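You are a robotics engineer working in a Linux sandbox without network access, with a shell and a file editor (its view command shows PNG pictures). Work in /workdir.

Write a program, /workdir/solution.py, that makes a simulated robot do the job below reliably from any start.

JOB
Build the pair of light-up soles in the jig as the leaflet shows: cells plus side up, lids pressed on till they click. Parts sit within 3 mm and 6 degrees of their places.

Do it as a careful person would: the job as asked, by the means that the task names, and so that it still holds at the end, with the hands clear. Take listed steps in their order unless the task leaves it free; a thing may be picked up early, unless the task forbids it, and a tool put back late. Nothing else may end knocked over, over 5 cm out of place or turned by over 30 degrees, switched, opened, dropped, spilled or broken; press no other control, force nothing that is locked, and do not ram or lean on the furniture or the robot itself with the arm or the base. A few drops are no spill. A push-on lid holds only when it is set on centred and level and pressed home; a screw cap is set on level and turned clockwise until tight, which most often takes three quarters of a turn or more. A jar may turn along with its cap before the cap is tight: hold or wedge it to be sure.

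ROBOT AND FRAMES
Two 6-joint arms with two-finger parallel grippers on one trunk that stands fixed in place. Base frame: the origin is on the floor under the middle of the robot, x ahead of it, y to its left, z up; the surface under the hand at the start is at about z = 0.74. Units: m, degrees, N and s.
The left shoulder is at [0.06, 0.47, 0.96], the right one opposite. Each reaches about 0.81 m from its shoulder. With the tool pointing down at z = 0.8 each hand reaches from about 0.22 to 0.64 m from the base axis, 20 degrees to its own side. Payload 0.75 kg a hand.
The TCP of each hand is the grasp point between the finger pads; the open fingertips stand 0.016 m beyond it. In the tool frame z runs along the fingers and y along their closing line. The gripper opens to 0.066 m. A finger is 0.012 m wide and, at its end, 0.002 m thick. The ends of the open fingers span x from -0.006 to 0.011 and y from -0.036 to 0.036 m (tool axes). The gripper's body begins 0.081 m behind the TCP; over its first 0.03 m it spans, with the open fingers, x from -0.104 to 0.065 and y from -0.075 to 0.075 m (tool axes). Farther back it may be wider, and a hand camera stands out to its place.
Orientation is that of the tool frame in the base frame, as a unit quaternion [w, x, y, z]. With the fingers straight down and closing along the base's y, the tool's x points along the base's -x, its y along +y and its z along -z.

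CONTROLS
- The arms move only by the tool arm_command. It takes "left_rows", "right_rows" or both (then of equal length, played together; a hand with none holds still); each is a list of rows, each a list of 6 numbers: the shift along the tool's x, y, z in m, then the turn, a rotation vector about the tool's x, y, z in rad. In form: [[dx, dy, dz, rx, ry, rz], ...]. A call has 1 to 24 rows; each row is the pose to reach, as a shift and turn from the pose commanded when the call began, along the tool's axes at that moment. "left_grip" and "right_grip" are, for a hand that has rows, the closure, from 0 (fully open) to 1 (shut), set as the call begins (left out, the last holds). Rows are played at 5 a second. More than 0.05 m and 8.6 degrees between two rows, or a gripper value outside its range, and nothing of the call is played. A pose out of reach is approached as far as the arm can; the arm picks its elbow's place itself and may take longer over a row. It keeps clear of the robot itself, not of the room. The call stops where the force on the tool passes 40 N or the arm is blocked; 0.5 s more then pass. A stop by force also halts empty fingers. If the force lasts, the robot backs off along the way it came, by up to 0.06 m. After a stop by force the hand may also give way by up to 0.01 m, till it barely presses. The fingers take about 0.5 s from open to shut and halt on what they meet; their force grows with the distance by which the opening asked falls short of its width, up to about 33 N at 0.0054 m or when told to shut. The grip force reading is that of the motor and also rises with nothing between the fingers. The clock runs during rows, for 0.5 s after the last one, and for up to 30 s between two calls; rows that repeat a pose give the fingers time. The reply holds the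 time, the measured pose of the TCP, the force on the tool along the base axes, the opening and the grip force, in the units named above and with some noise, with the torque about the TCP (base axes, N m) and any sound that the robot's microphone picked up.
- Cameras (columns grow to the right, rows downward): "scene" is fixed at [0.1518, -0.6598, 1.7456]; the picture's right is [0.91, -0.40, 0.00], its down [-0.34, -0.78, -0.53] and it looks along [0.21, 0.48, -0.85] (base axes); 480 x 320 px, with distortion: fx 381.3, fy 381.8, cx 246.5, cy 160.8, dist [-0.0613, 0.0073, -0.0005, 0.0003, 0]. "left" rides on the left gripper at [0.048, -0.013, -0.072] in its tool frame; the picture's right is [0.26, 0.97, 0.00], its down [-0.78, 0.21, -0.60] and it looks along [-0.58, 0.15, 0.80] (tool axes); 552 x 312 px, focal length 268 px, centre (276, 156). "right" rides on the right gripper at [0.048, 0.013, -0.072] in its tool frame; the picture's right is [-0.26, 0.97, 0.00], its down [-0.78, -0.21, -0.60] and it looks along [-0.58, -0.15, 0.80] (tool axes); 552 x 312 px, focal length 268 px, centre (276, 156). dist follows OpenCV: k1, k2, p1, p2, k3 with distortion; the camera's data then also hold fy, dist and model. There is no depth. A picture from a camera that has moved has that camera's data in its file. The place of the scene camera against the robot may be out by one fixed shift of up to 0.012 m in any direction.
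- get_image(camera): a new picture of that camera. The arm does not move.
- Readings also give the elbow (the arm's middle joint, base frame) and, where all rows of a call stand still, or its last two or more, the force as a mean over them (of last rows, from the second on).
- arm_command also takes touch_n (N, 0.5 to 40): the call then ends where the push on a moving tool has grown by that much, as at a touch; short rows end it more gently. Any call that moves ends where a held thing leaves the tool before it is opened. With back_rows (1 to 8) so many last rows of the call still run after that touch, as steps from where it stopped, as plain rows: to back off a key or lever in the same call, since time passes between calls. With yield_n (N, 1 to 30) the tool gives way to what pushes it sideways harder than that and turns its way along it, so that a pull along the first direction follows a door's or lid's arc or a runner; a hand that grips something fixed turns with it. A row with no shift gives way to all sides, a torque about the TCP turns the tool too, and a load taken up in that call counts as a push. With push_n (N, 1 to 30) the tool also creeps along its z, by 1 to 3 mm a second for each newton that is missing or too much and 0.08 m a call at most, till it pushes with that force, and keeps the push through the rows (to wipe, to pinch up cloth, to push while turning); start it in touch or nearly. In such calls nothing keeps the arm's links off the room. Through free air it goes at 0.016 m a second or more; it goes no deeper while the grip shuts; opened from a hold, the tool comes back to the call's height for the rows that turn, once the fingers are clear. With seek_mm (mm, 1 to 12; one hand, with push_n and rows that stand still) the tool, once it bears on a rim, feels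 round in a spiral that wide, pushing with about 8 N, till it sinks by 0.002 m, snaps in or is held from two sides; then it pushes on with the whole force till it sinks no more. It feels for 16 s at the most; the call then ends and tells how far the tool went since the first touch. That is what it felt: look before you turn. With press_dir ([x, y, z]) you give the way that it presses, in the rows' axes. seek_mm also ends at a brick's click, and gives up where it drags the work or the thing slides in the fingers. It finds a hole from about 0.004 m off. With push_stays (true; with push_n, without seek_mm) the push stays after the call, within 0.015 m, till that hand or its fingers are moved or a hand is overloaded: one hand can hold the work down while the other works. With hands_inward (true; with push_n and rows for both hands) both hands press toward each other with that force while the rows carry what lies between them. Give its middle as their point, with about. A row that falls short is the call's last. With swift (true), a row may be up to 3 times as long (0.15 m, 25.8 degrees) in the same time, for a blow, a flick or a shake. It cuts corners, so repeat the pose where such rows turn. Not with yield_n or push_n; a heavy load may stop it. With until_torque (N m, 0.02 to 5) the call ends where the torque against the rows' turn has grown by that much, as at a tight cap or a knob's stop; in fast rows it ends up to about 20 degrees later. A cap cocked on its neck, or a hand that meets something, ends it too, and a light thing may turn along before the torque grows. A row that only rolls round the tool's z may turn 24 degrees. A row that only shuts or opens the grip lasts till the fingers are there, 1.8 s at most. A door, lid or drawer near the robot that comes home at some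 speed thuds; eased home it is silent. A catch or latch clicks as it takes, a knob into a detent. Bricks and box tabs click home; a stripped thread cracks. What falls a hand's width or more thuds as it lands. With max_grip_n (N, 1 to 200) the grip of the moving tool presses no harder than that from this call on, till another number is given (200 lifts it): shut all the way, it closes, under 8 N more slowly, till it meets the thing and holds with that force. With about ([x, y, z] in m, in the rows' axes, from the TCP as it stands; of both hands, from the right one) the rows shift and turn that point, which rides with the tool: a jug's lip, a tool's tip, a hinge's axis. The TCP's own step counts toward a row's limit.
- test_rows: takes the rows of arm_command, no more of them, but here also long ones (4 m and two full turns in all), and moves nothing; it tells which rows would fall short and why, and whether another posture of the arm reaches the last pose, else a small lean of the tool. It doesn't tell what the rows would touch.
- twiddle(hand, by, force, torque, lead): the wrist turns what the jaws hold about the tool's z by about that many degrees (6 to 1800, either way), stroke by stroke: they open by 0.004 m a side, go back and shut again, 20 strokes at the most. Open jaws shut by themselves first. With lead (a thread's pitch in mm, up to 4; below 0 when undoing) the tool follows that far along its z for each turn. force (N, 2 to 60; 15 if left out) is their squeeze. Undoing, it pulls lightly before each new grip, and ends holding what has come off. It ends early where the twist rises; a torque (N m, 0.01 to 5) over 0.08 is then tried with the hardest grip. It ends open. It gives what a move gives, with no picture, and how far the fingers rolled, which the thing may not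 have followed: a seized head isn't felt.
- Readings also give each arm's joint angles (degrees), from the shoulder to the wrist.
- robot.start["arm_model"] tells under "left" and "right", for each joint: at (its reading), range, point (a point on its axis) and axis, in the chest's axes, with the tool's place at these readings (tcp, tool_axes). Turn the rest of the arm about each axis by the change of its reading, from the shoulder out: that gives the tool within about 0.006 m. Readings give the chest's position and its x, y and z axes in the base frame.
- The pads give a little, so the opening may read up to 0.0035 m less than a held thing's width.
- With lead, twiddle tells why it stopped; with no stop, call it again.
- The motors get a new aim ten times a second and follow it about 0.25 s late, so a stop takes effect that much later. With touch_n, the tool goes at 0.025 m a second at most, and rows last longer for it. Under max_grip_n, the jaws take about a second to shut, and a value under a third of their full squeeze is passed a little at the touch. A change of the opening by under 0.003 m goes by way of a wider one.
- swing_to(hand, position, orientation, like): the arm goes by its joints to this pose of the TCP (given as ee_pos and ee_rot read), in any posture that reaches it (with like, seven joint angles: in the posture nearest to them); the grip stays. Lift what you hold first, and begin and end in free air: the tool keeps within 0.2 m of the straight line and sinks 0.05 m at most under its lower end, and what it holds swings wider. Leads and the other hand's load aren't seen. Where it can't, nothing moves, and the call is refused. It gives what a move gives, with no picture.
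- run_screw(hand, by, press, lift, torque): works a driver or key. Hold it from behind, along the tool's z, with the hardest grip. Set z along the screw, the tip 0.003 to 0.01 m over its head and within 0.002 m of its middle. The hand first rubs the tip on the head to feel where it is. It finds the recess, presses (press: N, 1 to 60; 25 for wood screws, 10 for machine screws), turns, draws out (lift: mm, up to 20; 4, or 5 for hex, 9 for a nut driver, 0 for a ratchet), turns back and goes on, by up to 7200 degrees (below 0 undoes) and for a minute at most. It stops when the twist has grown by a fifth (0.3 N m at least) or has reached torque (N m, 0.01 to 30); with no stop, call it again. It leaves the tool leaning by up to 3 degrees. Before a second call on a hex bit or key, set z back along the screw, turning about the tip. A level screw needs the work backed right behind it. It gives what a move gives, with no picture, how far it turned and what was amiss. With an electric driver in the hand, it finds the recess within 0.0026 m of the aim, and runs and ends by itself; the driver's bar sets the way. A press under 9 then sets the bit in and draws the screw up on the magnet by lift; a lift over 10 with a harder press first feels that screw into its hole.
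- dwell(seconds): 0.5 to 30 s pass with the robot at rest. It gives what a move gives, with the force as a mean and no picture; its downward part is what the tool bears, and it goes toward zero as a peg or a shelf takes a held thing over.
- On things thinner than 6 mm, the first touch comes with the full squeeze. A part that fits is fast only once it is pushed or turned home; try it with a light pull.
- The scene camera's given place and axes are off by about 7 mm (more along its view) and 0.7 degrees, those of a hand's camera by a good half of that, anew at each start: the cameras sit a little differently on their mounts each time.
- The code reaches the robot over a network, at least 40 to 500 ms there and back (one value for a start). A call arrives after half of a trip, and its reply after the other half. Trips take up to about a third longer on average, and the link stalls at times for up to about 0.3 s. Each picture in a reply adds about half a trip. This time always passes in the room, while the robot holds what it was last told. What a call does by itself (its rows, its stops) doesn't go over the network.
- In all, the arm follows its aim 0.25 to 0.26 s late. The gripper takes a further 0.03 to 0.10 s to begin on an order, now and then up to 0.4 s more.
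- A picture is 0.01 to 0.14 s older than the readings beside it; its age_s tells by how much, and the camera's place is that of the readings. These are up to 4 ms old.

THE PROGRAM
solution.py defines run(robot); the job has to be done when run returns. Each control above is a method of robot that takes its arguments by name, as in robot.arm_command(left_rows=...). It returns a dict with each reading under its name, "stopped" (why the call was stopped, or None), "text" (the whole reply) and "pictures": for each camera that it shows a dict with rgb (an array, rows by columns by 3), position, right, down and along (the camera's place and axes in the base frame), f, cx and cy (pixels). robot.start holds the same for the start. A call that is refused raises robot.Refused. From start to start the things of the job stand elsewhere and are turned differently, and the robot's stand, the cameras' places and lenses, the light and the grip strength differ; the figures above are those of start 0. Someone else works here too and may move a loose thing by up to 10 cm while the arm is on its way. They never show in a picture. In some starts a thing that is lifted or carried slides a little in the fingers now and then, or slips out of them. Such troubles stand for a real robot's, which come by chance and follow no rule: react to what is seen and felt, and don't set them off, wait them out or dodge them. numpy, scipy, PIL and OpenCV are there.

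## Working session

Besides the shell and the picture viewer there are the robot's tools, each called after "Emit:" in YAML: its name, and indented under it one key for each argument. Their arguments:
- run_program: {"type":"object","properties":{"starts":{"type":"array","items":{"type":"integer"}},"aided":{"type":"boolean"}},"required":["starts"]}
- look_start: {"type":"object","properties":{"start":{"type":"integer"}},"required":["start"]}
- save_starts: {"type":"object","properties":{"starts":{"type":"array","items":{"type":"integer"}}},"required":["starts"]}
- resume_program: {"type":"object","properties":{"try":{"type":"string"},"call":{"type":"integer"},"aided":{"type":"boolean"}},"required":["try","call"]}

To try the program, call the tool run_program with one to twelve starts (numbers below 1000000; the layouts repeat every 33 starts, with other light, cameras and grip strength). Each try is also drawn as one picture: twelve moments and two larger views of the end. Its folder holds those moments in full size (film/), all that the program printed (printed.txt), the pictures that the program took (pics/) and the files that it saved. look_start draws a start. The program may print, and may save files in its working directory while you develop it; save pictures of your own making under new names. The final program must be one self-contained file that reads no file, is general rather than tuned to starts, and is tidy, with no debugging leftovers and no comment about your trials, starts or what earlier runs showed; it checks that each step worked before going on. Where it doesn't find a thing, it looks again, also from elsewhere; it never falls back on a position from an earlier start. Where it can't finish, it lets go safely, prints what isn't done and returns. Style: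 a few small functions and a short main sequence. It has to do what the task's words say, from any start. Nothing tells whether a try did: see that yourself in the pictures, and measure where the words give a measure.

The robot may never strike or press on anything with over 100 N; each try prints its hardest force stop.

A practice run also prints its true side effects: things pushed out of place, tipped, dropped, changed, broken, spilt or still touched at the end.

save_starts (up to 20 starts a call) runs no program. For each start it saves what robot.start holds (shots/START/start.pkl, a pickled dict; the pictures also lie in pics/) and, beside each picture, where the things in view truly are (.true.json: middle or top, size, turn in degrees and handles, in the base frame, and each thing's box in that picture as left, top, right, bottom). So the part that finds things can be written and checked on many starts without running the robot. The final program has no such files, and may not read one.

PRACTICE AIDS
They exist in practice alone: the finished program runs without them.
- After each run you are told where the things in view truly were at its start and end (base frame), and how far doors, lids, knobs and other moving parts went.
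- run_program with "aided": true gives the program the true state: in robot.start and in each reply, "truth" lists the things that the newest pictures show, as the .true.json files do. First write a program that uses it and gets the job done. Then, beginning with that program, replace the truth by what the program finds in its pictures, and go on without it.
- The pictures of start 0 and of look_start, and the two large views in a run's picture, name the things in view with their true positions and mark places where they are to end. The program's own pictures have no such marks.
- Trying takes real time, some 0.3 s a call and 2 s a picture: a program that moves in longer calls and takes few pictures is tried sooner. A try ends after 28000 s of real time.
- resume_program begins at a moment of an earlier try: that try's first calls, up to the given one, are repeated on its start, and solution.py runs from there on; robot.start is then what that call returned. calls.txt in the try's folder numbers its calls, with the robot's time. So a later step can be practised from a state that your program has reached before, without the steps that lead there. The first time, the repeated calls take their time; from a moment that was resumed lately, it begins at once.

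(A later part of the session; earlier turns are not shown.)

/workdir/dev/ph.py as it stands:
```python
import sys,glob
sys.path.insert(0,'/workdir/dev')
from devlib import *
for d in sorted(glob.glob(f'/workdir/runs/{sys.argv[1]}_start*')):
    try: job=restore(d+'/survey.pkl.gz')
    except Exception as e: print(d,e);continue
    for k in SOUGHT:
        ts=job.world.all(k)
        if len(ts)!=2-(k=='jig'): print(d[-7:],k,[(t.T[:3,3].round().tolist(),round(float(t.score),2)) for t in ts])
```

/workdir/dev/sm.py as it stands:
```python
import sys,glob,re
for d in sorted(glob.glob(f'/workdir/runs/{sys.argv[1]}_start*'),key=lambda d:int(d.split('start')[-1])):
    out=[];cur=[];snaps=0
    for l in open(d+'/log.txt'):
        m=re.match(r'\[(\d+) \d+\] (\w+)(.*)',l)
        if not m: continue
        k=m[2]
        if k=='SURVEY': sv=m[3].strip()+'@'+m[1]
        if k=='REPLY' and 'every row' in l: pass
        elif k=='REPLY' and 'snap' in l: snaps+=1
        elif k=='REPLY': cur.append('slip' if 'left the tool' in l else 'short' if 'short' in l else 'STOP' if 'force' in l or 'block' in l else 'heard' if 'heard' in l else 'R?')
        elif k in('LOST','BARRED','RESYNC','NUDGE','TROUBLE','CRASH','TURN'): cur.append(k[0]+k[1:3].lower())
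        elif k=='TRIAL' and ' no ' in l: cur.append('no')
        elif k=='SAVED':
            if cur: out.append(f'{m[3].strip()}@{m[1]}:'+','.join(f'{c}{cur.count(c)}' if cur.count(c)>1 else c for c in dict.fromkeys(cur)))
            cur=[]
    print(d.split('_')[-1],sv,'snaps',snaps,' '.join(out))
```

Emit:
run_program:
  starts: [67,69,70,75,77,78,81,82,83,84,85,88]
  aided: true

```text
start 67: the program ran to its end; ended at 1803 s after 959 calls; force stops 0; side effects: none; picture: runs/026_start67/film.png
truly, at the start (base frame, m): left outsole middle [0.41, 0.323, 0.747], turned -90.0 degrees; left midsole middle [0.463, -0.187, 0.749], turned -90.0 degrees; left ball cushion middle [0.511, 0.461, 0.744], turned -90.0 degrees; left toe cushion middle [0.257, -0.081, 0.744], turned -85.0 degrees; shank middle [0.372, 0.441, 0.744], turned 162.0 degrees; heel light middle [0.341, 0.502, 0.748], turned 100.0 degrees; right outsole middle [0.425, -0.049, 0.747], turned -93.0 degrees; right midsole middle [0.629, 0.57, 0.749], turned 77.0 degrees; right ball cushion middle [0.365, -0.311, 0.744], turned -150.0 degrees; right toe cushion middle [0.256, 0.055, 0.744], turned 157.0 degrees; shank middle [0.53, -0.297, 0.744], turned -68.0 degrees; heel light middle [0.266, -0.141, 0.748], turned 79.0 degrees; coin cell middle [0.61, -0.288, 0.758], turned -85.0 degrees; cell lid middle [0.267, 0.484, 0.745], turned -72.0 degrees; cell lid middle [0.615, -0.209, 0.745], turned -169.0 degrees
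truly, at the end (base frame, m): left outsole middle [0.436, 0.178, 0.755], turned -90.0 degrees; left midsole middle [0.437, 0.177, 0.761], turned -90.0 degrees; left ball cushion middle [0.467, 0.177, 0.768], turned -90.0 degrees; left toe cushion middle [0.505, 0.177, 0.768], turned -90.0 degrees; shank middle [0.424, 0.177, 0.769], turned -91.0 degrees; heel light middle [0.378, 0.177, 0.76], turned 89.0 degrees; right outsole middle [0.435, 0.072, 0.755], turned -90.0 degrees; right midsole middle [0.436, 0.071, 0.761], turned -90.0 degrees; right ball cushion middle [0.466, 0.071, 0.768], turned -90.0 degrees; right toe cushion middle [0.504, 0.072, 0.768], turned -91.0 degrees; shank middle [0.423, 0.071, 0.769], turned 90.0 degrees; heel light middle [0.377, 0.071, 0.76], turned -90.0 degrees; cell lid middle [0.378, 0.177, 0.77], turned -32.0 degrees; cell lid middle [0.377, 0.071, 0.77], turned -130.0 degrees; cell rest middle [0.61, -0.288, 0.748], turned -85.0 degrees; cell rest middle [0.668, 0.472, 0.748], turned -71.0 degrees

start 69: the program ran to its end; ended at 1241 s after 808 calls; force stops 0; side effects: none; picture: runs/026_start69/film.png
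truly, at the start (base frame, m): left outsole middle [0.41, 0.457, 0.747], turned -10.0 degrees; left midsole middle [0.491, -0.137, 0.749], turned 84.0 degrees; left ball cushion middle [0.719, 0.276, 0.744], turned -178.0 degrees; left toe cushion middle [0.554, -0.26, 0.744], turned 161.0 degrees; shank middle [0.473, 0.616, 0.744], turned -106.0 degrees; heel light middle [0.733, 0.402, 0.748], turned -19.0 degrees; coin cell middle [0.546, 0.525, 0.758], turned -96.0 degrees; right outsole middle [0.584, 0.006, 0.747], turned 93.0 degrees; right midsole middle [0.581, 0.406, 0.749], turned -82.0 degrees; right ball cushion middle [0.401, -0.013, 0.744], turned 178.0 degrees; right toe cushion middle [0.352, 0.236, 0.744], turned -52.0 degrees; shank middle [0.573, -0.324, 0.744], turned -151.0 degrees; heel light middle [0.356, -0.124, 0.748], turned -89.0 degrees; coin cell middle [0.689, -0.173, 0.758], turned -55.0 degrees; cell lid middle [0.65, 0.543, 0.745], turned 83.0 degrees; cell lid middle [0.486, -0.28, 0.745], turned 145.0 degrees
truly, at the end (base frame, m): left outsole middle [0.535, 0.227, 0.755], turned -90.0 degrees; left midsole middle [0.536, 0.227, 0.761], turned -90.0 degrees; left ball cushion middle [0.566, 0.227, 0.768], turned -90.0 degrees; left toe cushion middle [0.604, 0.226, 0.768], turned -90.0 degrees; shank middle [0.523, 0.227, 0.769], turned 90.0 degrees; heel light middle [0.477, 0.227, 0.76], turned -90.0 degrees; right outsole middle [0.536, 0.122, 0.755], turned -90.0 degrees; right midsole middle [0.536, 0.122, 0.761], turned -89.0 degrees; right ball cushion middle [0.567, 0.122, 0.768], turned -88.0 degrees; right toe cushion middle [0.605, 0.122, 0.768], turned -90.0 degrees; shank middle [0.523, 0.122, 0.769],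 turned -89.0 degrees; heel light middle [0.477, 0.121, 0.76], turned -89.0 degrees; cell lid middle [0.477, 0.227, 0.77], turned 60.0 degrees; cell lid middle [0.477, 0.121, 0.77], turned -124.0 degrees; cell rest middle [0.546, 0.525, 0.748], turned -96.0 degrees; football boot of junior size middle [0.535, -0.79, 0.774], turned 98.0 degrees

start 70: the program ran to its end; ended at 1617 s after 951 calls; force stops 0; side effects: none; picture: runs/026_start70/film.png
truly, at the start (base frame, m): left outsole middle [0.563, 0.115, 0.747], turned -93.0 degrees; left midsole middle [0.406, -0.519, 0.749], turned -82.0 degrees; left ball cushion middle [0.306, 0.206, 0.744], turned -83.0 degrees; left toe cushion middle [0.597, -0.305, 0.744], turned -118.0 degrees; shank middle [0.28, -0.015, 0.744], turned -26.0 degrees; heel light middle [0.372, 0.277, 0.748], turned -178.0 degrees; coin cell middle [0.646, 0.315, 0.758], turned -93.0 degrees; right outsole middle [0.45, -0.359, 0.747], turned -77.0 degrees; right midsole middle [0.51, 0.261, 0.749], turned -63.0 degrees; right ball cushion middle [0.614, -0.115, 0.744], turned 9.0 degrees; right toe cushion middle [0.389, 0.093, 0.744], turned -169.0 degrees; shank middle [0.622, -0.49, 0.744], turned -15.0 degrees; heel light middle [0.289, -0.285, 0.748], turned -81.0 degrees; coin cell middle [0.563, -0.47, 0.758], turned -65.0 degrees; cell lid middle [0.317, 0.362, 0.745], turned -105.0 degrees; cell lid middle [0.661, -0.416, 0.745], turned 80.0 degrees
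truly, at the end (base frame, m): left outsole middle [0.434, -0.023, 0.755], turned -90.0 degrees; left midsole middle [0.435, -0.023, 0.761], turned -90.0 degrees; left ball cushion middle [0.465, -0.023, 0.768], turned -90.0 degrees; left toe cushion middle [0.503, -0.023, 0.768], turned -89.0 degrees; shank middle [0.422, -0.023, 0.769], turned -90.0 degrees; heel light middle [0.376, -0.024, 0.76], turned -90.0 degrees; right outsole middle [0.436, -0.128, 0.755], turned -90.0 degrees; right midsole middle [0.436, -0.128, 0.761], turned -91.0 degrees; right ball cushion middle [0.467, -0.128, 0.768], turned -91.0 degrees; right toe cushion middle [0.504, -0.128, 0.768], turned -91.0 degrees; shank middle [0.423, -0.127, 0.769], turned -90.0 degrees; heel light middle [0.377, -0.126, 0.76], turned 89.0 degrees; cell lid middle [0.376, -0.024, 0.77], turned 17.0 degrees; cell lid middle [0.377, -0.126, 0.77], turned 110.0 degrees; cell rest middle [0.562, -0.468, 0.748], turned -65.0 degrees; cell rest middle [0.646, 0.315, 0.748], turned -93.0 degrees

start 75: the program ran to its end; ended at 1136 s after 693 calls; force stops 1, the hardest at 41 N; side effects: none; picture: runs/026_start75/film.png
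truly, at the start (base frame, m): left outsole middle [0.349, 0.237, 0.747], turned -70.0 degrees; left midsole middle [0.508, -0.3, 0.749], turned -79.0 degrees; left ball cushion middle [0.319, -0.165, 0.744], turned -24.0 degrees; left toe cushion middle [0.263, -0.074, 0.744], turned 44.0 degrees; shank middle [0.5, 0.349, 0.744], turned 141.0 degrees; heel light middle [0.359, 0.496, 0.748], turned -155.0 degrees; coin cell middle [0.511, 0.436, 0.758], turned -97.0 degrees; right outsole middle [0.529, -0.152, 0.747], turned -100.0 degrees; right midsole middle [0.708, 0.301, 0.749], turned 93.0 degrees; right toe cushion middle [0.543, 0.277, 0.744], turned 166.0 degrees; shank middle [0.596, -0.395, 0.744], turned -163.0 degrees; heel light middle [0.361, -0.275, 0.748], turned -108.0 degrees; coin cell middle [0.652, -0.326, 0.758], turned -81.0 degrees; cell lid middle [0.427, 0.522, 0.745], turned -13.0 degrees; cell lid middle [0.238, -0.229, 0.745], turned -53.0 degrees
truly, at the end (base frame, m): left outsole middle [0.436, 0.078, 0.755], turned -90.0 degrees; left midsole middle [0.436, 0.078, 0.761], turned -91.0 degrees; left ball cushion middle [0.466, 0.078, 0.768], turned -91.0 degrees; left toe cushion middle [0.504, 0.077, 0.768], turned -91.0 degrees; shank middle [0.423, 0.078, 0.769], turned -91.0 degrees; heel light middle [0.377, 0.078, 0.76], turned -91.0 degrees; right outsole middle [0.434, -0.028, 0.755], turned -90.0 degrees; right midsole middle [0.435, -0.028, 0.761], turned -90.0 degrees; right ball cushion middle [0.465, -0.029, 0.768], turned -90.0 degrees; right toe cushion middle [0.502, -0.028, 0.768], turned -89.0 degrees; shank middle [0.422, -0.028, 0.769], turned 90.0 degrees; heel light middle [0.375, -0.027, 0.76],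 turned -91.0 degrees; coin cell middle [0.375, -0.027, 0.763], turned -63.0 degrees; cell lid middle [0.377, 0.078, 0.77], turned 135.0 degrees; cell lid middle [0.375, -0.027, 0.77], turned -33.0 degrees; cell rest middle [0.511, 0.436, 0.748], turned -97.0 degrees

start 77: the program ran to its end; ended at 1116 s after 659 calls; force stops 0; side effects: none; picture: runs/026_start77/film.png
truly, at the start (base frame, m): left outsole middle [0.487, 0.209, 0.747], turned -93.0 degrees; left midsole middle [0.32, -0.313, 0.749], turned -83.0 degrees; left ball cushion middle [0.316, 0.257, 0.744], turned 51.0 degrees; left toe cushion middle [0.311, -0.14, 0.744], turned -130.0 degrees; shank middle [0.241, 0.078, 0.744], turned 121.0 degrees; heel light middle [0.251, 0.341, 0.748], turned -122.0 degrees; right outsole middle [0.462, -0.162, 0.747], turned -92.0 degrees; right midsole middle [0.47, 0.322, 0.749], turned -95.0 degrees; right ball cushion middle [0.247, -0.03, 0.744], turned -11.0 degrees; right toe cushion middle [0.4, 0.427, 0.744], turned 135.0 degrees; shank middle [0.465, -0.449, 0.744], turned 152.0 degrees; heel light middle [0.63, -0.39, 0.748], turned -10.0 degrees; coin cell middle [0.506, -0.33, 0.758], turned -63.0 degrees; cell lid middle [0.607, -0.145, 0.745], turned 93.0 degrees
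truly, at the end (base frame, m): left outsole middle [0.436, 0.078, 0.755], turned -90.0 degrees; left midsole middle [0.436, 0.078, 0.761], turned -90.0 degrees; left ball cushion middle [0.467, 0.078, 0.768], turned -91.0 degrees; left toe cushion middle [0.505, 0.078, 0.768], turned -91.0 degrees; shank middle [0.424, 0.077, 0.769], turned -91.0 degrees; heel light middle [0.377, 0.077, 0.76], turned 90.0 degrees; right outsole middle [0.435, -0.027, 0.755], turned -90.0 degrees; right midsole middle [0.435, -0.027, 0.761], turned -90.0 degrees; right ball cushion middle [0.465, -0.028, 0.768], turned -90.0 degrees; right toe cushion middle [0.503, -0.027, 0.768], turned -91.0 degrees; shank middle [0.422, -0.027, 0.769], turned 90.0 degrees; heel light middle [0.376, -0.026, 0.76], turned -90.0 degrees; coin cell middle [0.376, -0.027, 0.763], turned 27.0 degrees; cell lid middle [0.377, 0.077, 0.77], turned -96.0 degrees; cell lid middle [0.376, -0.026, 0.77], turned 103.0 degrees; cell rest middle [0.639, 0.414, 0.748], turned -73.0 degrees

start 78: the program ran to its end; ended at 1351 s after 861 calls; force stops 0; side effects: none; picture: runs/026_start78/film.png
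truly, at the start (base frame, m): left outsole middle [0.532, 0.261, 0.747], turned 92.0 degrees; left midsole middle [0.459, -0.201, 0.749], turned -92.0 degrees; left ball cushion middle [0.676, 0.271, 0.744], turned -127.0 degrees; left toe cushion middle [0.291, -0.278, 0.744], turned 59.0 degrees; shank middle [0.289, 0.178, 0.744], turned -10.0 degrees; heel light middle [0.534, 0.566, 0.748], turned -163.0 degrees; coin cell middle [0.712, 0.398, 0.758], turned -110.0 degrees; right outsole middle [0.506, -0.098, 0.747], turned -91.0 degrees; right midsole middle [0.577, 0.408, 0.749], turned -91.0 degrees; right ball cushion middle [0.293, -0.127, 0.744], turned -129.0 degrees; right toe cushion middle [0.433, 0.414, 0.744], turned 31.0 degrees; shank middle [0.3, -0.022, 0.744], turned -79.0 degrees; heel light middle [0.494, -0.378, 0.748], turned -141.0 degrees; coin cell middle [0.575, -0.306, 0.758], turned -118.0 degrees; cell lid middle [0.399, 0.338, 0.745], turned 153.0 degrees; cell lid middle [0.671, -0.212, 0.745], turned -32.0 degrees
truly, at the end (base frame, m): left outsole middle [0.484, 0.127, 0.755], turned -90.0 degrees; left midsole middle [0.485, 0.128, 0.761], turned -90.0 degrees; left ball cushion middle [0.516, 0.128, 0.768], turned -89.0 degrees; left toe cushion middle [0.553, 0.128, 0.768], turned -90.0 degrees; shank middle [0.472, 0.127, 0.769], turned 91.0 degrees; heel light middle [0.425, 0.127, 0.76], turned -90.0 degrees; cell lid middle [0.425, 0.127, 0.77], turned -95.0 degrees; cell rest middle [0.574, -0.305, 0.748], turned -118.0 degrees; cell rest middle [0.711, 0.398, 0.748], turned -110.0 degrees

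start 81: the program ran to its end; ended at 1029 s after 610 calls; force stops 0; side effects: none; picture: runs/026_start81/film.png
truly, at the start (base frame, m): left outsole middle [0.491, 0.109, 0.747], turned -88.0 degrees; left midsole middle [0.596, -0.444, 0.749], turned -152.0 degrees; left ball cushion middle [0.287, 0.075, 0.744], turned 41.0 degrees; left toe cushion middle [0.602, -0.117, 0.744], turned 90.0 degrees; shank middle [0.271, -0.174, 0.744], turned 66.0 degrees; heel light middle [0.681, 0.257, 0.748], turned 48.0 degrees; coin cell middle [0.441, 0.357, 0.758], turned -81.0 degrees; right outsole middle [0.46, -0.264, 0.747], turned -86.0 degrees; right midsole middle [0.461, 0.219, 0.749], turned -98.0 degrees; right ball cushion middle [0.27, -0.23, 0.744], turned 17.0 degrees; shank middle [0.346, -0.53, 0.744], turned -164.0 degrees; heel light middle [0.245, -0.308, 0.748], turned -1.0 degrees; cell lid middle [0.268, 0.26, 0.745], turned -54.0 degrees; cell lid middle [0.424, -0.509, 0.745], turned 115.0 degrees; cell rest middle [0.4, -0.395, 0.748], turned -82.0 degrees; cell rest middle [0.441, 0.357, 0.748], turned -81.0 degrees
truly, at the end (base frame, m): left outsole middle [0.435, -0.022, 0.755], turned -90.0 degrees; left midsole middle [0.435, -0.023, 0.761], turned -90.0 degrees; left ball cushion middle [0.465, -0.023, 0.768], turned -90.0 degrees; left toe cushion middle [0.504, -0.022, 0.768], turned -89.0 degrees; shank middle [0.422, -0.022, 0.769], turned -90.0 degrees; heel light middle [0.377, -0.023, 0.76], turned 89.0 degrees; coin cell middle [0.376, -0.023, 0.763], turned 106.0 degrees; right outsole middle [0.435, -0.127, 0.755], turned -91.0 degrees; right midsole middle [0.436, -0.127, 0.761],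 turned -91.0 degrees; right ball cushion middle [0.466, -0.127, 0.768], turned -91.0 degrees; right toe cushion middle [0.504, -0.128, 0.768], turned -90.0 degrees; shank middle [0.422, -0.126, 0.769], turned 89.0 degrees; heel light middle [0.377, -0.125, 0.76], turned -91.0 degrees; cell lid middle [0.377, -0.023, 0.77], turned 87.0 degrees; cell lid middle [0.377, -0.125, 0.77], turned -64.0 degrees; cell rest middle [0.4, -0.395, 0.748], turned -82.0 degrees

start 82: the program ran to its end; ended at 1097 s after 632 calls; force stops 0; side effects: none; picture: runs/026_start82/film.png
truly, at the start (base frame, m): left outsole middle [0.502, 0.213, 0.747], turned -96.0 degrees; left midsole middle [0.536, -0.361, 0.749], turned -93.0 degrees; left ball cushion middle [0.338, 0.46, 0.744], turned 129.0 degrees; left toe cushion middle [0.301, -0.314, 0.744], turned 98.0 degrees; shank middle [0.38, 0.375, 0.744], turned -12.0 degrees; heel light middle [0.662, 0.12, 0.748], turned 37.0 degrees; coin cell middle [0.526, 0.381, 0.758], turned -101.0 degrees; right outsole middle [0.507, -0.22, 0.747], turned -93.0 degrees; right midsole middle [0.32, 0.215, 0.749], turned -19.0 degrees; right ball cushion middle [0.371, -0.399, 0.744], turned -6.0 degrees; right toe cushion middle [0.295, 0.007, 0.744], turned 2.0 degrees; shank middle [0.554, -0.525, 0.744], turned 42.0 degrees; heel light middle [0.698, -0.298, 0.748], turned -92.0 degrees; coin cell middle [0.466, -0.472, 0.758], turned -55.0 degrees; cell lid middle [0.43, 0.421, 0.745], turned 165.0 degrees; cell lid middle [0.406, -0.325, 0.745], turned 124.0 degrees
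truly, at the end (base frame, m): left outsole middle [0.486, 0.027, 0.755], turned -90.0 degrees; left midsole middle [0.486, 0.027, 0.761], turned -90.0 degrees; left toe cushion middle [0.554, 0.027, 0.768], turned -90.0 degrees; shank middle [0.472, 0.027, 0.769], turned -90.0 degrees; heel light middle [0.427, 0.027, 0.76], turned 89.0 degrees; right outsole middle [0.486, -0.078, 0.755], turned -90.0 degrees; right midsole middle [0.486, -0.078, 0.761], turned -89.0 degrees; shank middle [0.473, -0.078, 0.769], turned 91.0 degrees; heel light middle [0.428, -0.078, 0.76], turned -89.0 degrees; coin cell middle [0.427, -0.079, 0.763], turned 147.0 degrees; cell lid middle [0.427, 0.027, 0.77], turned -16.0 degrees; cell rest middle [0.466, -0.472, 0.748], turned -55.0 degrees; cell rest middle [0.526, 0.381, 0.748], turned -101.0 degrees

start 83: the program ran to its end; ended at 1138 s after 693 calls; force stops 0; side effects: none; picture: runs/026_start83/film.png
truly, at the start (base frame, m): left outsole middle [0.458, 0.218, 0.747], turned -90.0 degrees; left midsole middle [0.676, -0.222, 0.749], turned 92.0 degrees; left ball cushion middle [0.261, 0.183, 0.744], turned 82.0 degrees; left toe cushion middle [0.439, -0.293, 0.744], turned 100.0 degrees; shank middle [0.536, 0.489, 0.744], turned 109.0 degrees; heel light middle [0.335, 0.429, 0.748], turned 3.0 degrees; coin cell middle [0.434, 0.47, 0.758], turned -53.0 degrees; right outsole middle [0.43, -0.157, 0.747], turned -98.0 degrees; right midsole middle [0.429, 0.327, 0.749], turned -97.0 degrees; right ball cushion middle [0.246, -0.275, 0.744], turned 161.0 degrees; right toe cushion middle [0.257, 0.441, 0.744], turned -68.0 degrees; shank middle [0.243, 0.089, 0.744], turned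 -62.0 degrees; heel light middle [0.357, -0.473, 0.748], turned -9.0 degrees; coin cell middle [0.456, -0.378, 0.758], turned -57.0 degrees; cell lid middle [0.6, 0.481, 0.745], turned 114.0 degrees; cell lid middle [0.689, -0.397, 0.745], turned 35.0 degrees
truly, at the end (base frame, m): left outsole middle [0.436, 0.077, 0.755], turned -90.0 degrees; left midsole middle [0.437, 0.078, 0.761], turned -90.0 degrees; left ball cushion middle [0.467, 0.078, 0.768], turned -91.0 degrees; left toe cushion middle [0.504, 0.077, 0.768], turned -91.0 degrees; shank middle [0.423, 0.077, 0.769], turned -90.0 degrees; heel light middle [0.378, 0.077, 0.76], turned 90.0 degrees; right outsole middle [0.435, -0.028, 0.755], turned -90.0 degrees; right midsole middle [0.435, -0.028, 0.761], turned -90.0 degrees; right ball cushion middle [0.466, -0.029, 0.768], turned -90.0 degrees; right toe cushion middle [0.503, -0.028, 0.768], turned -90.0 degrees; shank middle [0.422, -0.028, 0.769], turned -89.0 degrees; heel light middle [0.376, -0.028, 0.76], turned -90.0 degrees; cell lid middle [0.378, 0.077, 0.77], turned 55.0 degrees; cell lid middle [0.376, -0.028, 0.77], turned 64.0 degrees; cell rest middle [0.434, 0.47, 0.748], turned -53.0 degrees; cell rest middle [0.456, -0.378, 0.748], turned -57.0 degrees

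start 84: the program ran to its end; ended at 1166 s after 634 calls; force stops 0; side effects: none; picture: runs/026_start84/film.png
truly, at the start (base frame, m): left outsole middle [0.462, 0.205, 0.747], turned -94.0 degrees; left midsole middle [0.541, -0.28, 0.749], turned -84.0 degrees; left ball cushion middle [0.261, 0.261, 0.744], turned -31.0 degrees; left toe cushion middle [0.245, 0.03, 0.744], turned -26.0 degrees; shank middle [0.28, 0.109, 0.744], turned 19.0 degrees; heel light middle [0.529, 0.427, 0.748], turned 141.0 degrees; coin cell middle [0.618, 0.288, 0.758], turned -108.0 degrees; right outsole middle [0.465, -0.161, 0.747], turned -96.0 degrees; right midsole middle [0.451, 0.339, 0.749], turned -91.0 degrees; right ball cushion middle [0.615, -0.054, 0.744], turned -156.0 degrees; right toe cushion middle [0.305, 0.187, 0.744], turned -151.0 degrees; shank middle [0.283, -0.201, 0.744], turned 103.0 degrees; heel light middle [0.355, -0.284, 0.748], turned 168.0 degrees; coin cell middle [0.452, -0.392, 0.758], turned -122.0 degrees; cell lid middle [0.377, 0.454, 0.745], turned -76.0 degrees; cell lid middle [0.275, -0.313, 0.745], turned 96.0 degrees
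truly, at the end (base frame, m): left outsole middle [0.435, 0.078, 0.755], turned -90.0 degrees; left midsole middle [0.436, 0.077, 0.761], turned -90.0 degrees; left ball cushion middle [0.467, 0.078, 0.768], turned -89.0 degrees; left toe cushion middle [0.504, 0.078, 0.768], turned -90.0 degrees; shank middle [0.423, 0.077, 0.769], turned 91.0 degrees; heel light middle [0.377, 0.076, 0.76], turned 90.0 degrees; right outsole middle [0.435, -0.027, 0.755], turned -89.0 degrees; right midsole middle [0.435, -0.027, 0.761], turned -90.0 degrees; right ball cushion middle [0.465, -0.027, 0.768], turned -89.0 degrees; right toe cushion middle [0.503, -0.026, 0.768], turned -91.0 degrees; shank middle [0.422, -0.027, 0.769], turned -90.0 degrees; heel light middle [0.376, -0.027, 0.76], turned -90.0 degrees; cell lid middle [0.377, 0.076, 0.77], turned 19.0 degrees; cell lid middle [0.376, -0.027, 0.77], turned -94.0 degrees; cell rest middle [0.452, -0.392, 0.748], turned -122.0 degrees; cell rest middle [0.618, 0.288, 0.748], turned -108.0 degrees

start 85: the program ran to its end; ended at 1199 s after 766 calls; force stops 0; side effects: none; picture: runs/026_start85/film.png
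truly, at the start (base frame, m): left outsole middle [0.666, 0.132, 0.747], turned 1.0 degrees; left midsole middle [0.536, -0.278, 0.749], turned -95.0 degrees; left ball cushion middle [0.323, 0.133, 0.744], turned 51.0 degrees; left toe cushion middle [0.735, -0.265, 0.744], turned 8.0 degrees; shank middle [0.55, 0.189, 0.744], turned -164.0 degrees; heel light middle [0.311, 0.274, 0.748], turned -1.0 degrees; coin cell middle [0.62, 0.361, 0.758], turned -120.0 degrees; right outsole middle [0.484, -0.163, 0.747], turned -96.0 degrees; right midsole middle [0.429, 0.47, 0.749], turned 156.0 degrees; right ball cushion middle [0.301, -0.026, 0.744], turned -171.0 degrees; right toe cushion middle [0.345, 0.201, 0.744], turned 172.0 degrees; shank middle [0.393, -0.313, 0.744], turned 15.0 degrees; heel light middle [0.408, -0.41, 0.748], turned -102.0 degrees; coin cell middle [0.63, -0.397, 0.758], turned -86.0 degrees; cell lid middle [0.614, 0.435, 0.745], turned 78.0 degrees; cell rest middle [0.63, -0.397, 0.748], turned -86.0 degrees
truly, at the end (base frame, m): left outsole middle [0.485, 0.077, 0.755], turned -89.0 degrees; left midsole middle [0.486, 0.077, 0.761], turned -89.0 degrees; left ball cushion middle [0.517, 0.077, 0.768], turned -89.0 degrees; left toe cushion middle [0.554, 0.077, 0.768], turned -90.0 degrees; shank middle [0.473, 0.076, 0.769], turned 91.0 degrees; heel light middle [0.427, 0.075, 0.76], turned 91.0 degrees; right outsole middle [0.486, -0.027, 0.755], turned -90.0 degrees; right midsole middle [0.487, -0.027, 0.761], turned -90.0 degrees; right toe cushion middle [0.554, -0.028, 0.769], turned -90.0 degrees; shank middle [0.474, -0.027, 0.769], turned -90.0 degrees; heel light middle [0.428, -0.026, 0.76], turned 90.0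 degrees; coin cell middle [0.428, -0.027, 0.763], turned -35.0 degrees; cell lid middle [0.427, 0.075, 0.77], turned 43.0 degrees; cell rest middle [0.63, -0.397, 0.748], turned -86.0 degrees; cell rest middle [0.618, 0.36, 0.748], turned -120.0 degrees

start 88: the program ran to its end; ended at 1672 s after 1012 calls; force stops 0; side effects: none; picture: runs/026_start88/film.png
truly, at the start (base frame, m): left outsole middle [0.636, 0.337, 0.747], turned -177.0 degrees; left midsole middle [0.521, -0.122, 0.749], turned -83.0 degrees; left ball cushion middle [0.298, 0.188, 0.744], turned -51.0 degrees; left toe cushion middle [0.319, -0.212, 0.744], turned -176.0 degrees; shank middle [0.63, 0.634, 0.744], turned 119.0 degrees; heel light middle [0.659, 0.559, 0.748], turned 178.0 degrees; coin cell middle [0.497, 0.491, 0.758], turned -82.0 degrees; right outsole middle [0.406, -0.006, 0.747], turned -87.0 degrees; right midsole middle [0.376, 0.327, 0.749], turned 86.0 degrees; right ball cushion middle [0.671, 0.14, 0.744], turned 73.0 degrees; right toe cushion middle [0.432, 0.574, 0.744], turned -45.0 degrees; shank middle [0.296, -0.276, 0.744], turned 59.0 degrees; heel light middle [0.677, -0.141, 0.748], turned -61.0 degrees; coin cell middle [0.628, -0.212, 0.758], turned -71.0 degrees; cell lid middle [0.59, 0.574, 0.745], turned 8.0 degrees; cell lid middle [0.522, -0.299, 0.745], turned 99.0 degrees
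truly, at the end (base frame, m): left outsole middle [0.486, 0.227, 0.755], turned -90.0 degrees; left midsole middle [0.487, 0.226, 0.761], turned -89.0 degrees; left ball cushion middle [0.517, 0.226, 0.768], turned -89.0 degrees; left toe cushion middle [0.555, 0.226, 0.768], turned -89.0 degrees; right outsole middle [0.486, 0.122, 0.755], turned -90.0 degrees; right midsole middle [0.487, 0.122, 0.761], turned -90.0 degrees; right ball cushion middle [0.517, 0.122, 0.768], turned -89.0 degrees; right toe cushion middle [0.555, 0.122, 0.768], turned -90.0 degrees; shank middle [0.473, 0.122, 0.769], turned 90.0 degrees; heel light middle [0.428, 0.122, 0.76], turned 90.0 degrees; cell lid middle [0.428, 0.122, 0.77], turned 77.0 degrees; cell rest middle [0.497, 0.491, 0.748], turned -82.0 degrees; football boot of junior size middle [0.485, -0.791, 0.774], turned 98.0 degrees; cell rest middle [0.628, -0.212, 0.748], turned -71.0 degrees
```

```bash
cd /workdir; python3 dev/sm.py 026; cat > dev/endv.py <<'E'
"""endv.py RUN: the last hand pictures that show the whole work, one for each start."""
import sys,glob,cv2,numpy as np,json,os
ims=[]
for d in sorted(glob.glob(f'/workdir/runs/{sys.argv[1]}_start*')):
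    f=sorted(glob.glob(d+'/film/*'))
    if len(sys.argv)>2: print(f)
    break
E
python3 dev/endv.py 026 1
```

```text
start67 122222322@52 snaps 2 midsole-1@215:no2 shank1@383:no cell1@638:Tur2,Los2,no cell-1@883:Tur2,Los4,slip3,no
start69 122222322@54 snaps 2 midsole-1@243:Los shank1@471:no2 shank-1@548:no heellight1@588:no cell1@681:no2
start70 122222322@60 snaps 2 ballcushion1@300:Nud cell1@727:Tur2,Los2,no2 cell-1@866:Tur2,Los2 lid-1@948:Los
start75 122222322@53 snaps 2 outsole1@102:Los,STOP toecushion-1@419:no,Nud2 shank1@454:no shank-1@490:no cell-1@628:no
start77 122222222@57 snaps 2 midsole1@204:no2 toecushion-1@391:Nud cell-1@607:no
start78 122222222@58 snaps 2 outsole1@125:slip,Los ballcushion-1@356:no,Nud toecushion-1@471:Res,Nud2 shank1@522:Los,Res shank-1@587:no3 cell1@714:no cell-1@774:no3
start81 122222222@57 snaps 2 cell1@530:no2
start82 122222222@52 snaps 2 shank1@353:no heellight1@445:Los cell1@527:no
start83 122222222@52 snaps 2 ballcushion1@239:no ballcushion-1@315:short2,Bar2,Los2 toecushion1@376:Nud shank1@476:Los,no shank-1@511:no cell-1@643:no
start84 122222222@55 snaps 2 midsole-1@215:no3 shank1@394:no cell1@530:no cell-1@572:no
start85 122222222@59 snaps 2 midsole1@243:Los ballcushion1@328:Los shank-1@536:Los cell1@647:no cell-1@696:no2
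start88 122222222@52 snaps 2 midsole1@187:no ballcushion1@256:no ballcushion-1@322:no toecushion1@522:Los shank-1@685:no,Nud3 cell1@829:no2 cell-1@920:no2
['/workdir/runs/026_start67/film/00_0s.png', '/workdir/runs/026_start67/film/01_60s.png', '/workdir/runs/026_start67/film/02_105s.png', '/workdir/runs/026_start67/film/03_180s.png', '/workdir/runs/026_start67/film/04_283s.png', '/workdir/runs/026_start67/film/05_450s.png', '/workdir/runs/026_start67/film/06_624s.png', '/workdir/runs/026_start67/film/07_863s.png', '/workdir/runs/026_start67/film/08_1066s.png', '/workdir/runs/026_start67/film/09_1314s.png', '/workdir/runs/026_start67/film/10_1537s.png', '/workdir/runs/026_start67/film/11_1803s.png']
```

View /workdir/runs/026_start78/film.png

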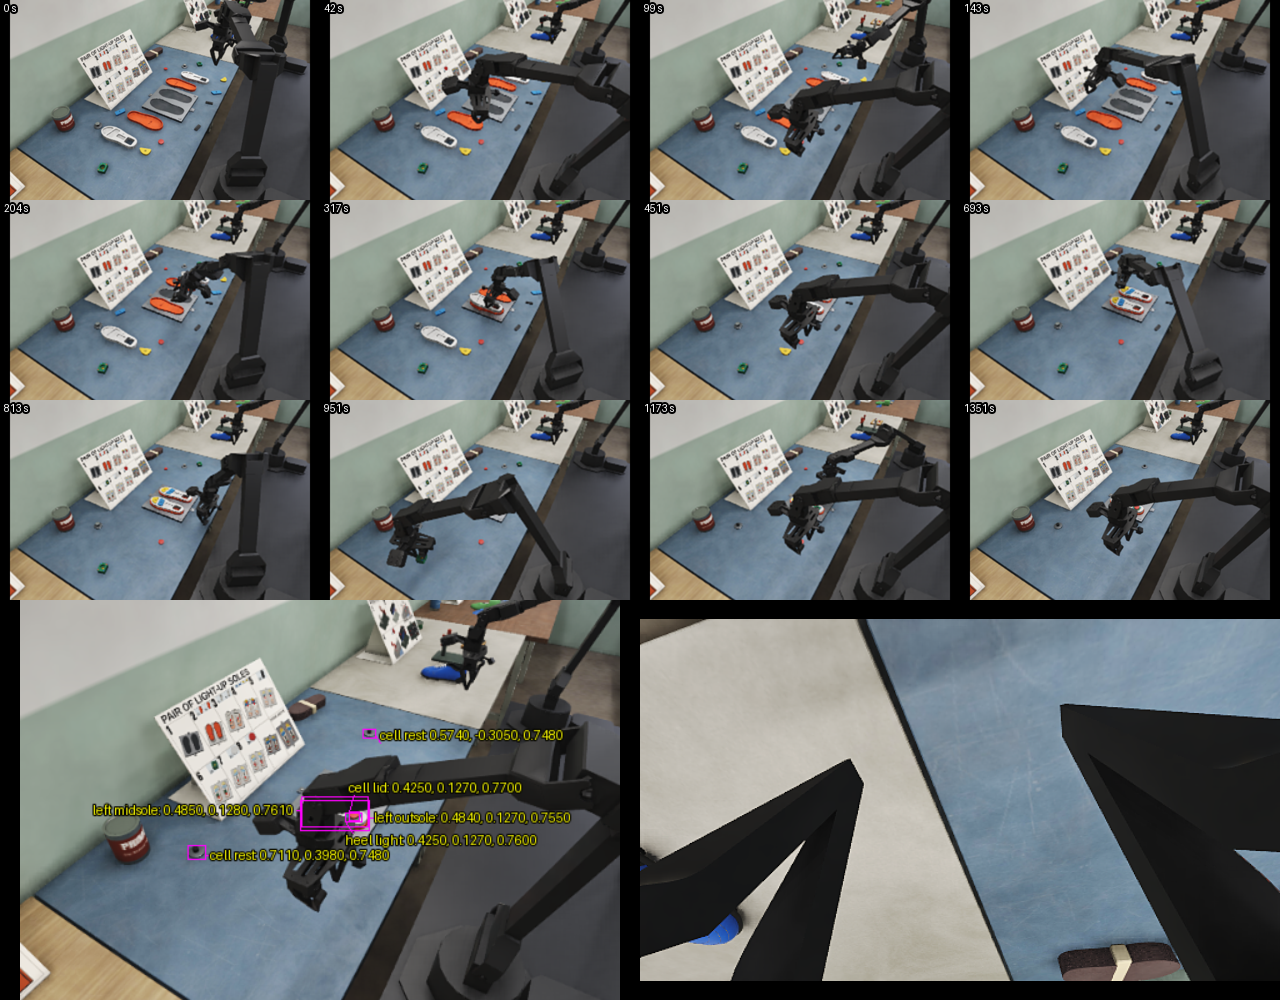

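```bash
cd /workdir; cat dev/mk.sh; sh dev/mk.sh; wc dev/final.py; python3 dev/ph.py 026 | head -50
```

```text
cat /workdir/dev/src/*.py > /workdir/dev/sol.py
grep -v "#DEV" /workdir/dev/sol.py | sed 's/#FINAL //' > /workdir/dev/final.py
 1714 10656 84866 dev/final.py
start67 shank [([377.0, 440.0, 740.0], 0.98), ([269.0, -129.0, 740.0], 0.77), ([528.0, -299.0, 740.0], 0.99)]
start69 shank [([476.0, 609.0, 740.0], 0.87), ([350.0, -115.0, 740.0], 0.76), ([564.0, -331.0, 740.0], 0.97)]
start70 shank [([275.0, -17.0, 740.0], 0.97), ([286.0, -279.0, 740.0], 0.77), ([618.0, -489.0, 740.0], 0.96)]
start75 shank [([502.0, 342.0, 740.0], 0.96), ([362.0, -268.0, 740.0], 0.76), ([589.0, -401.0, 740.0], 0.99)]
```

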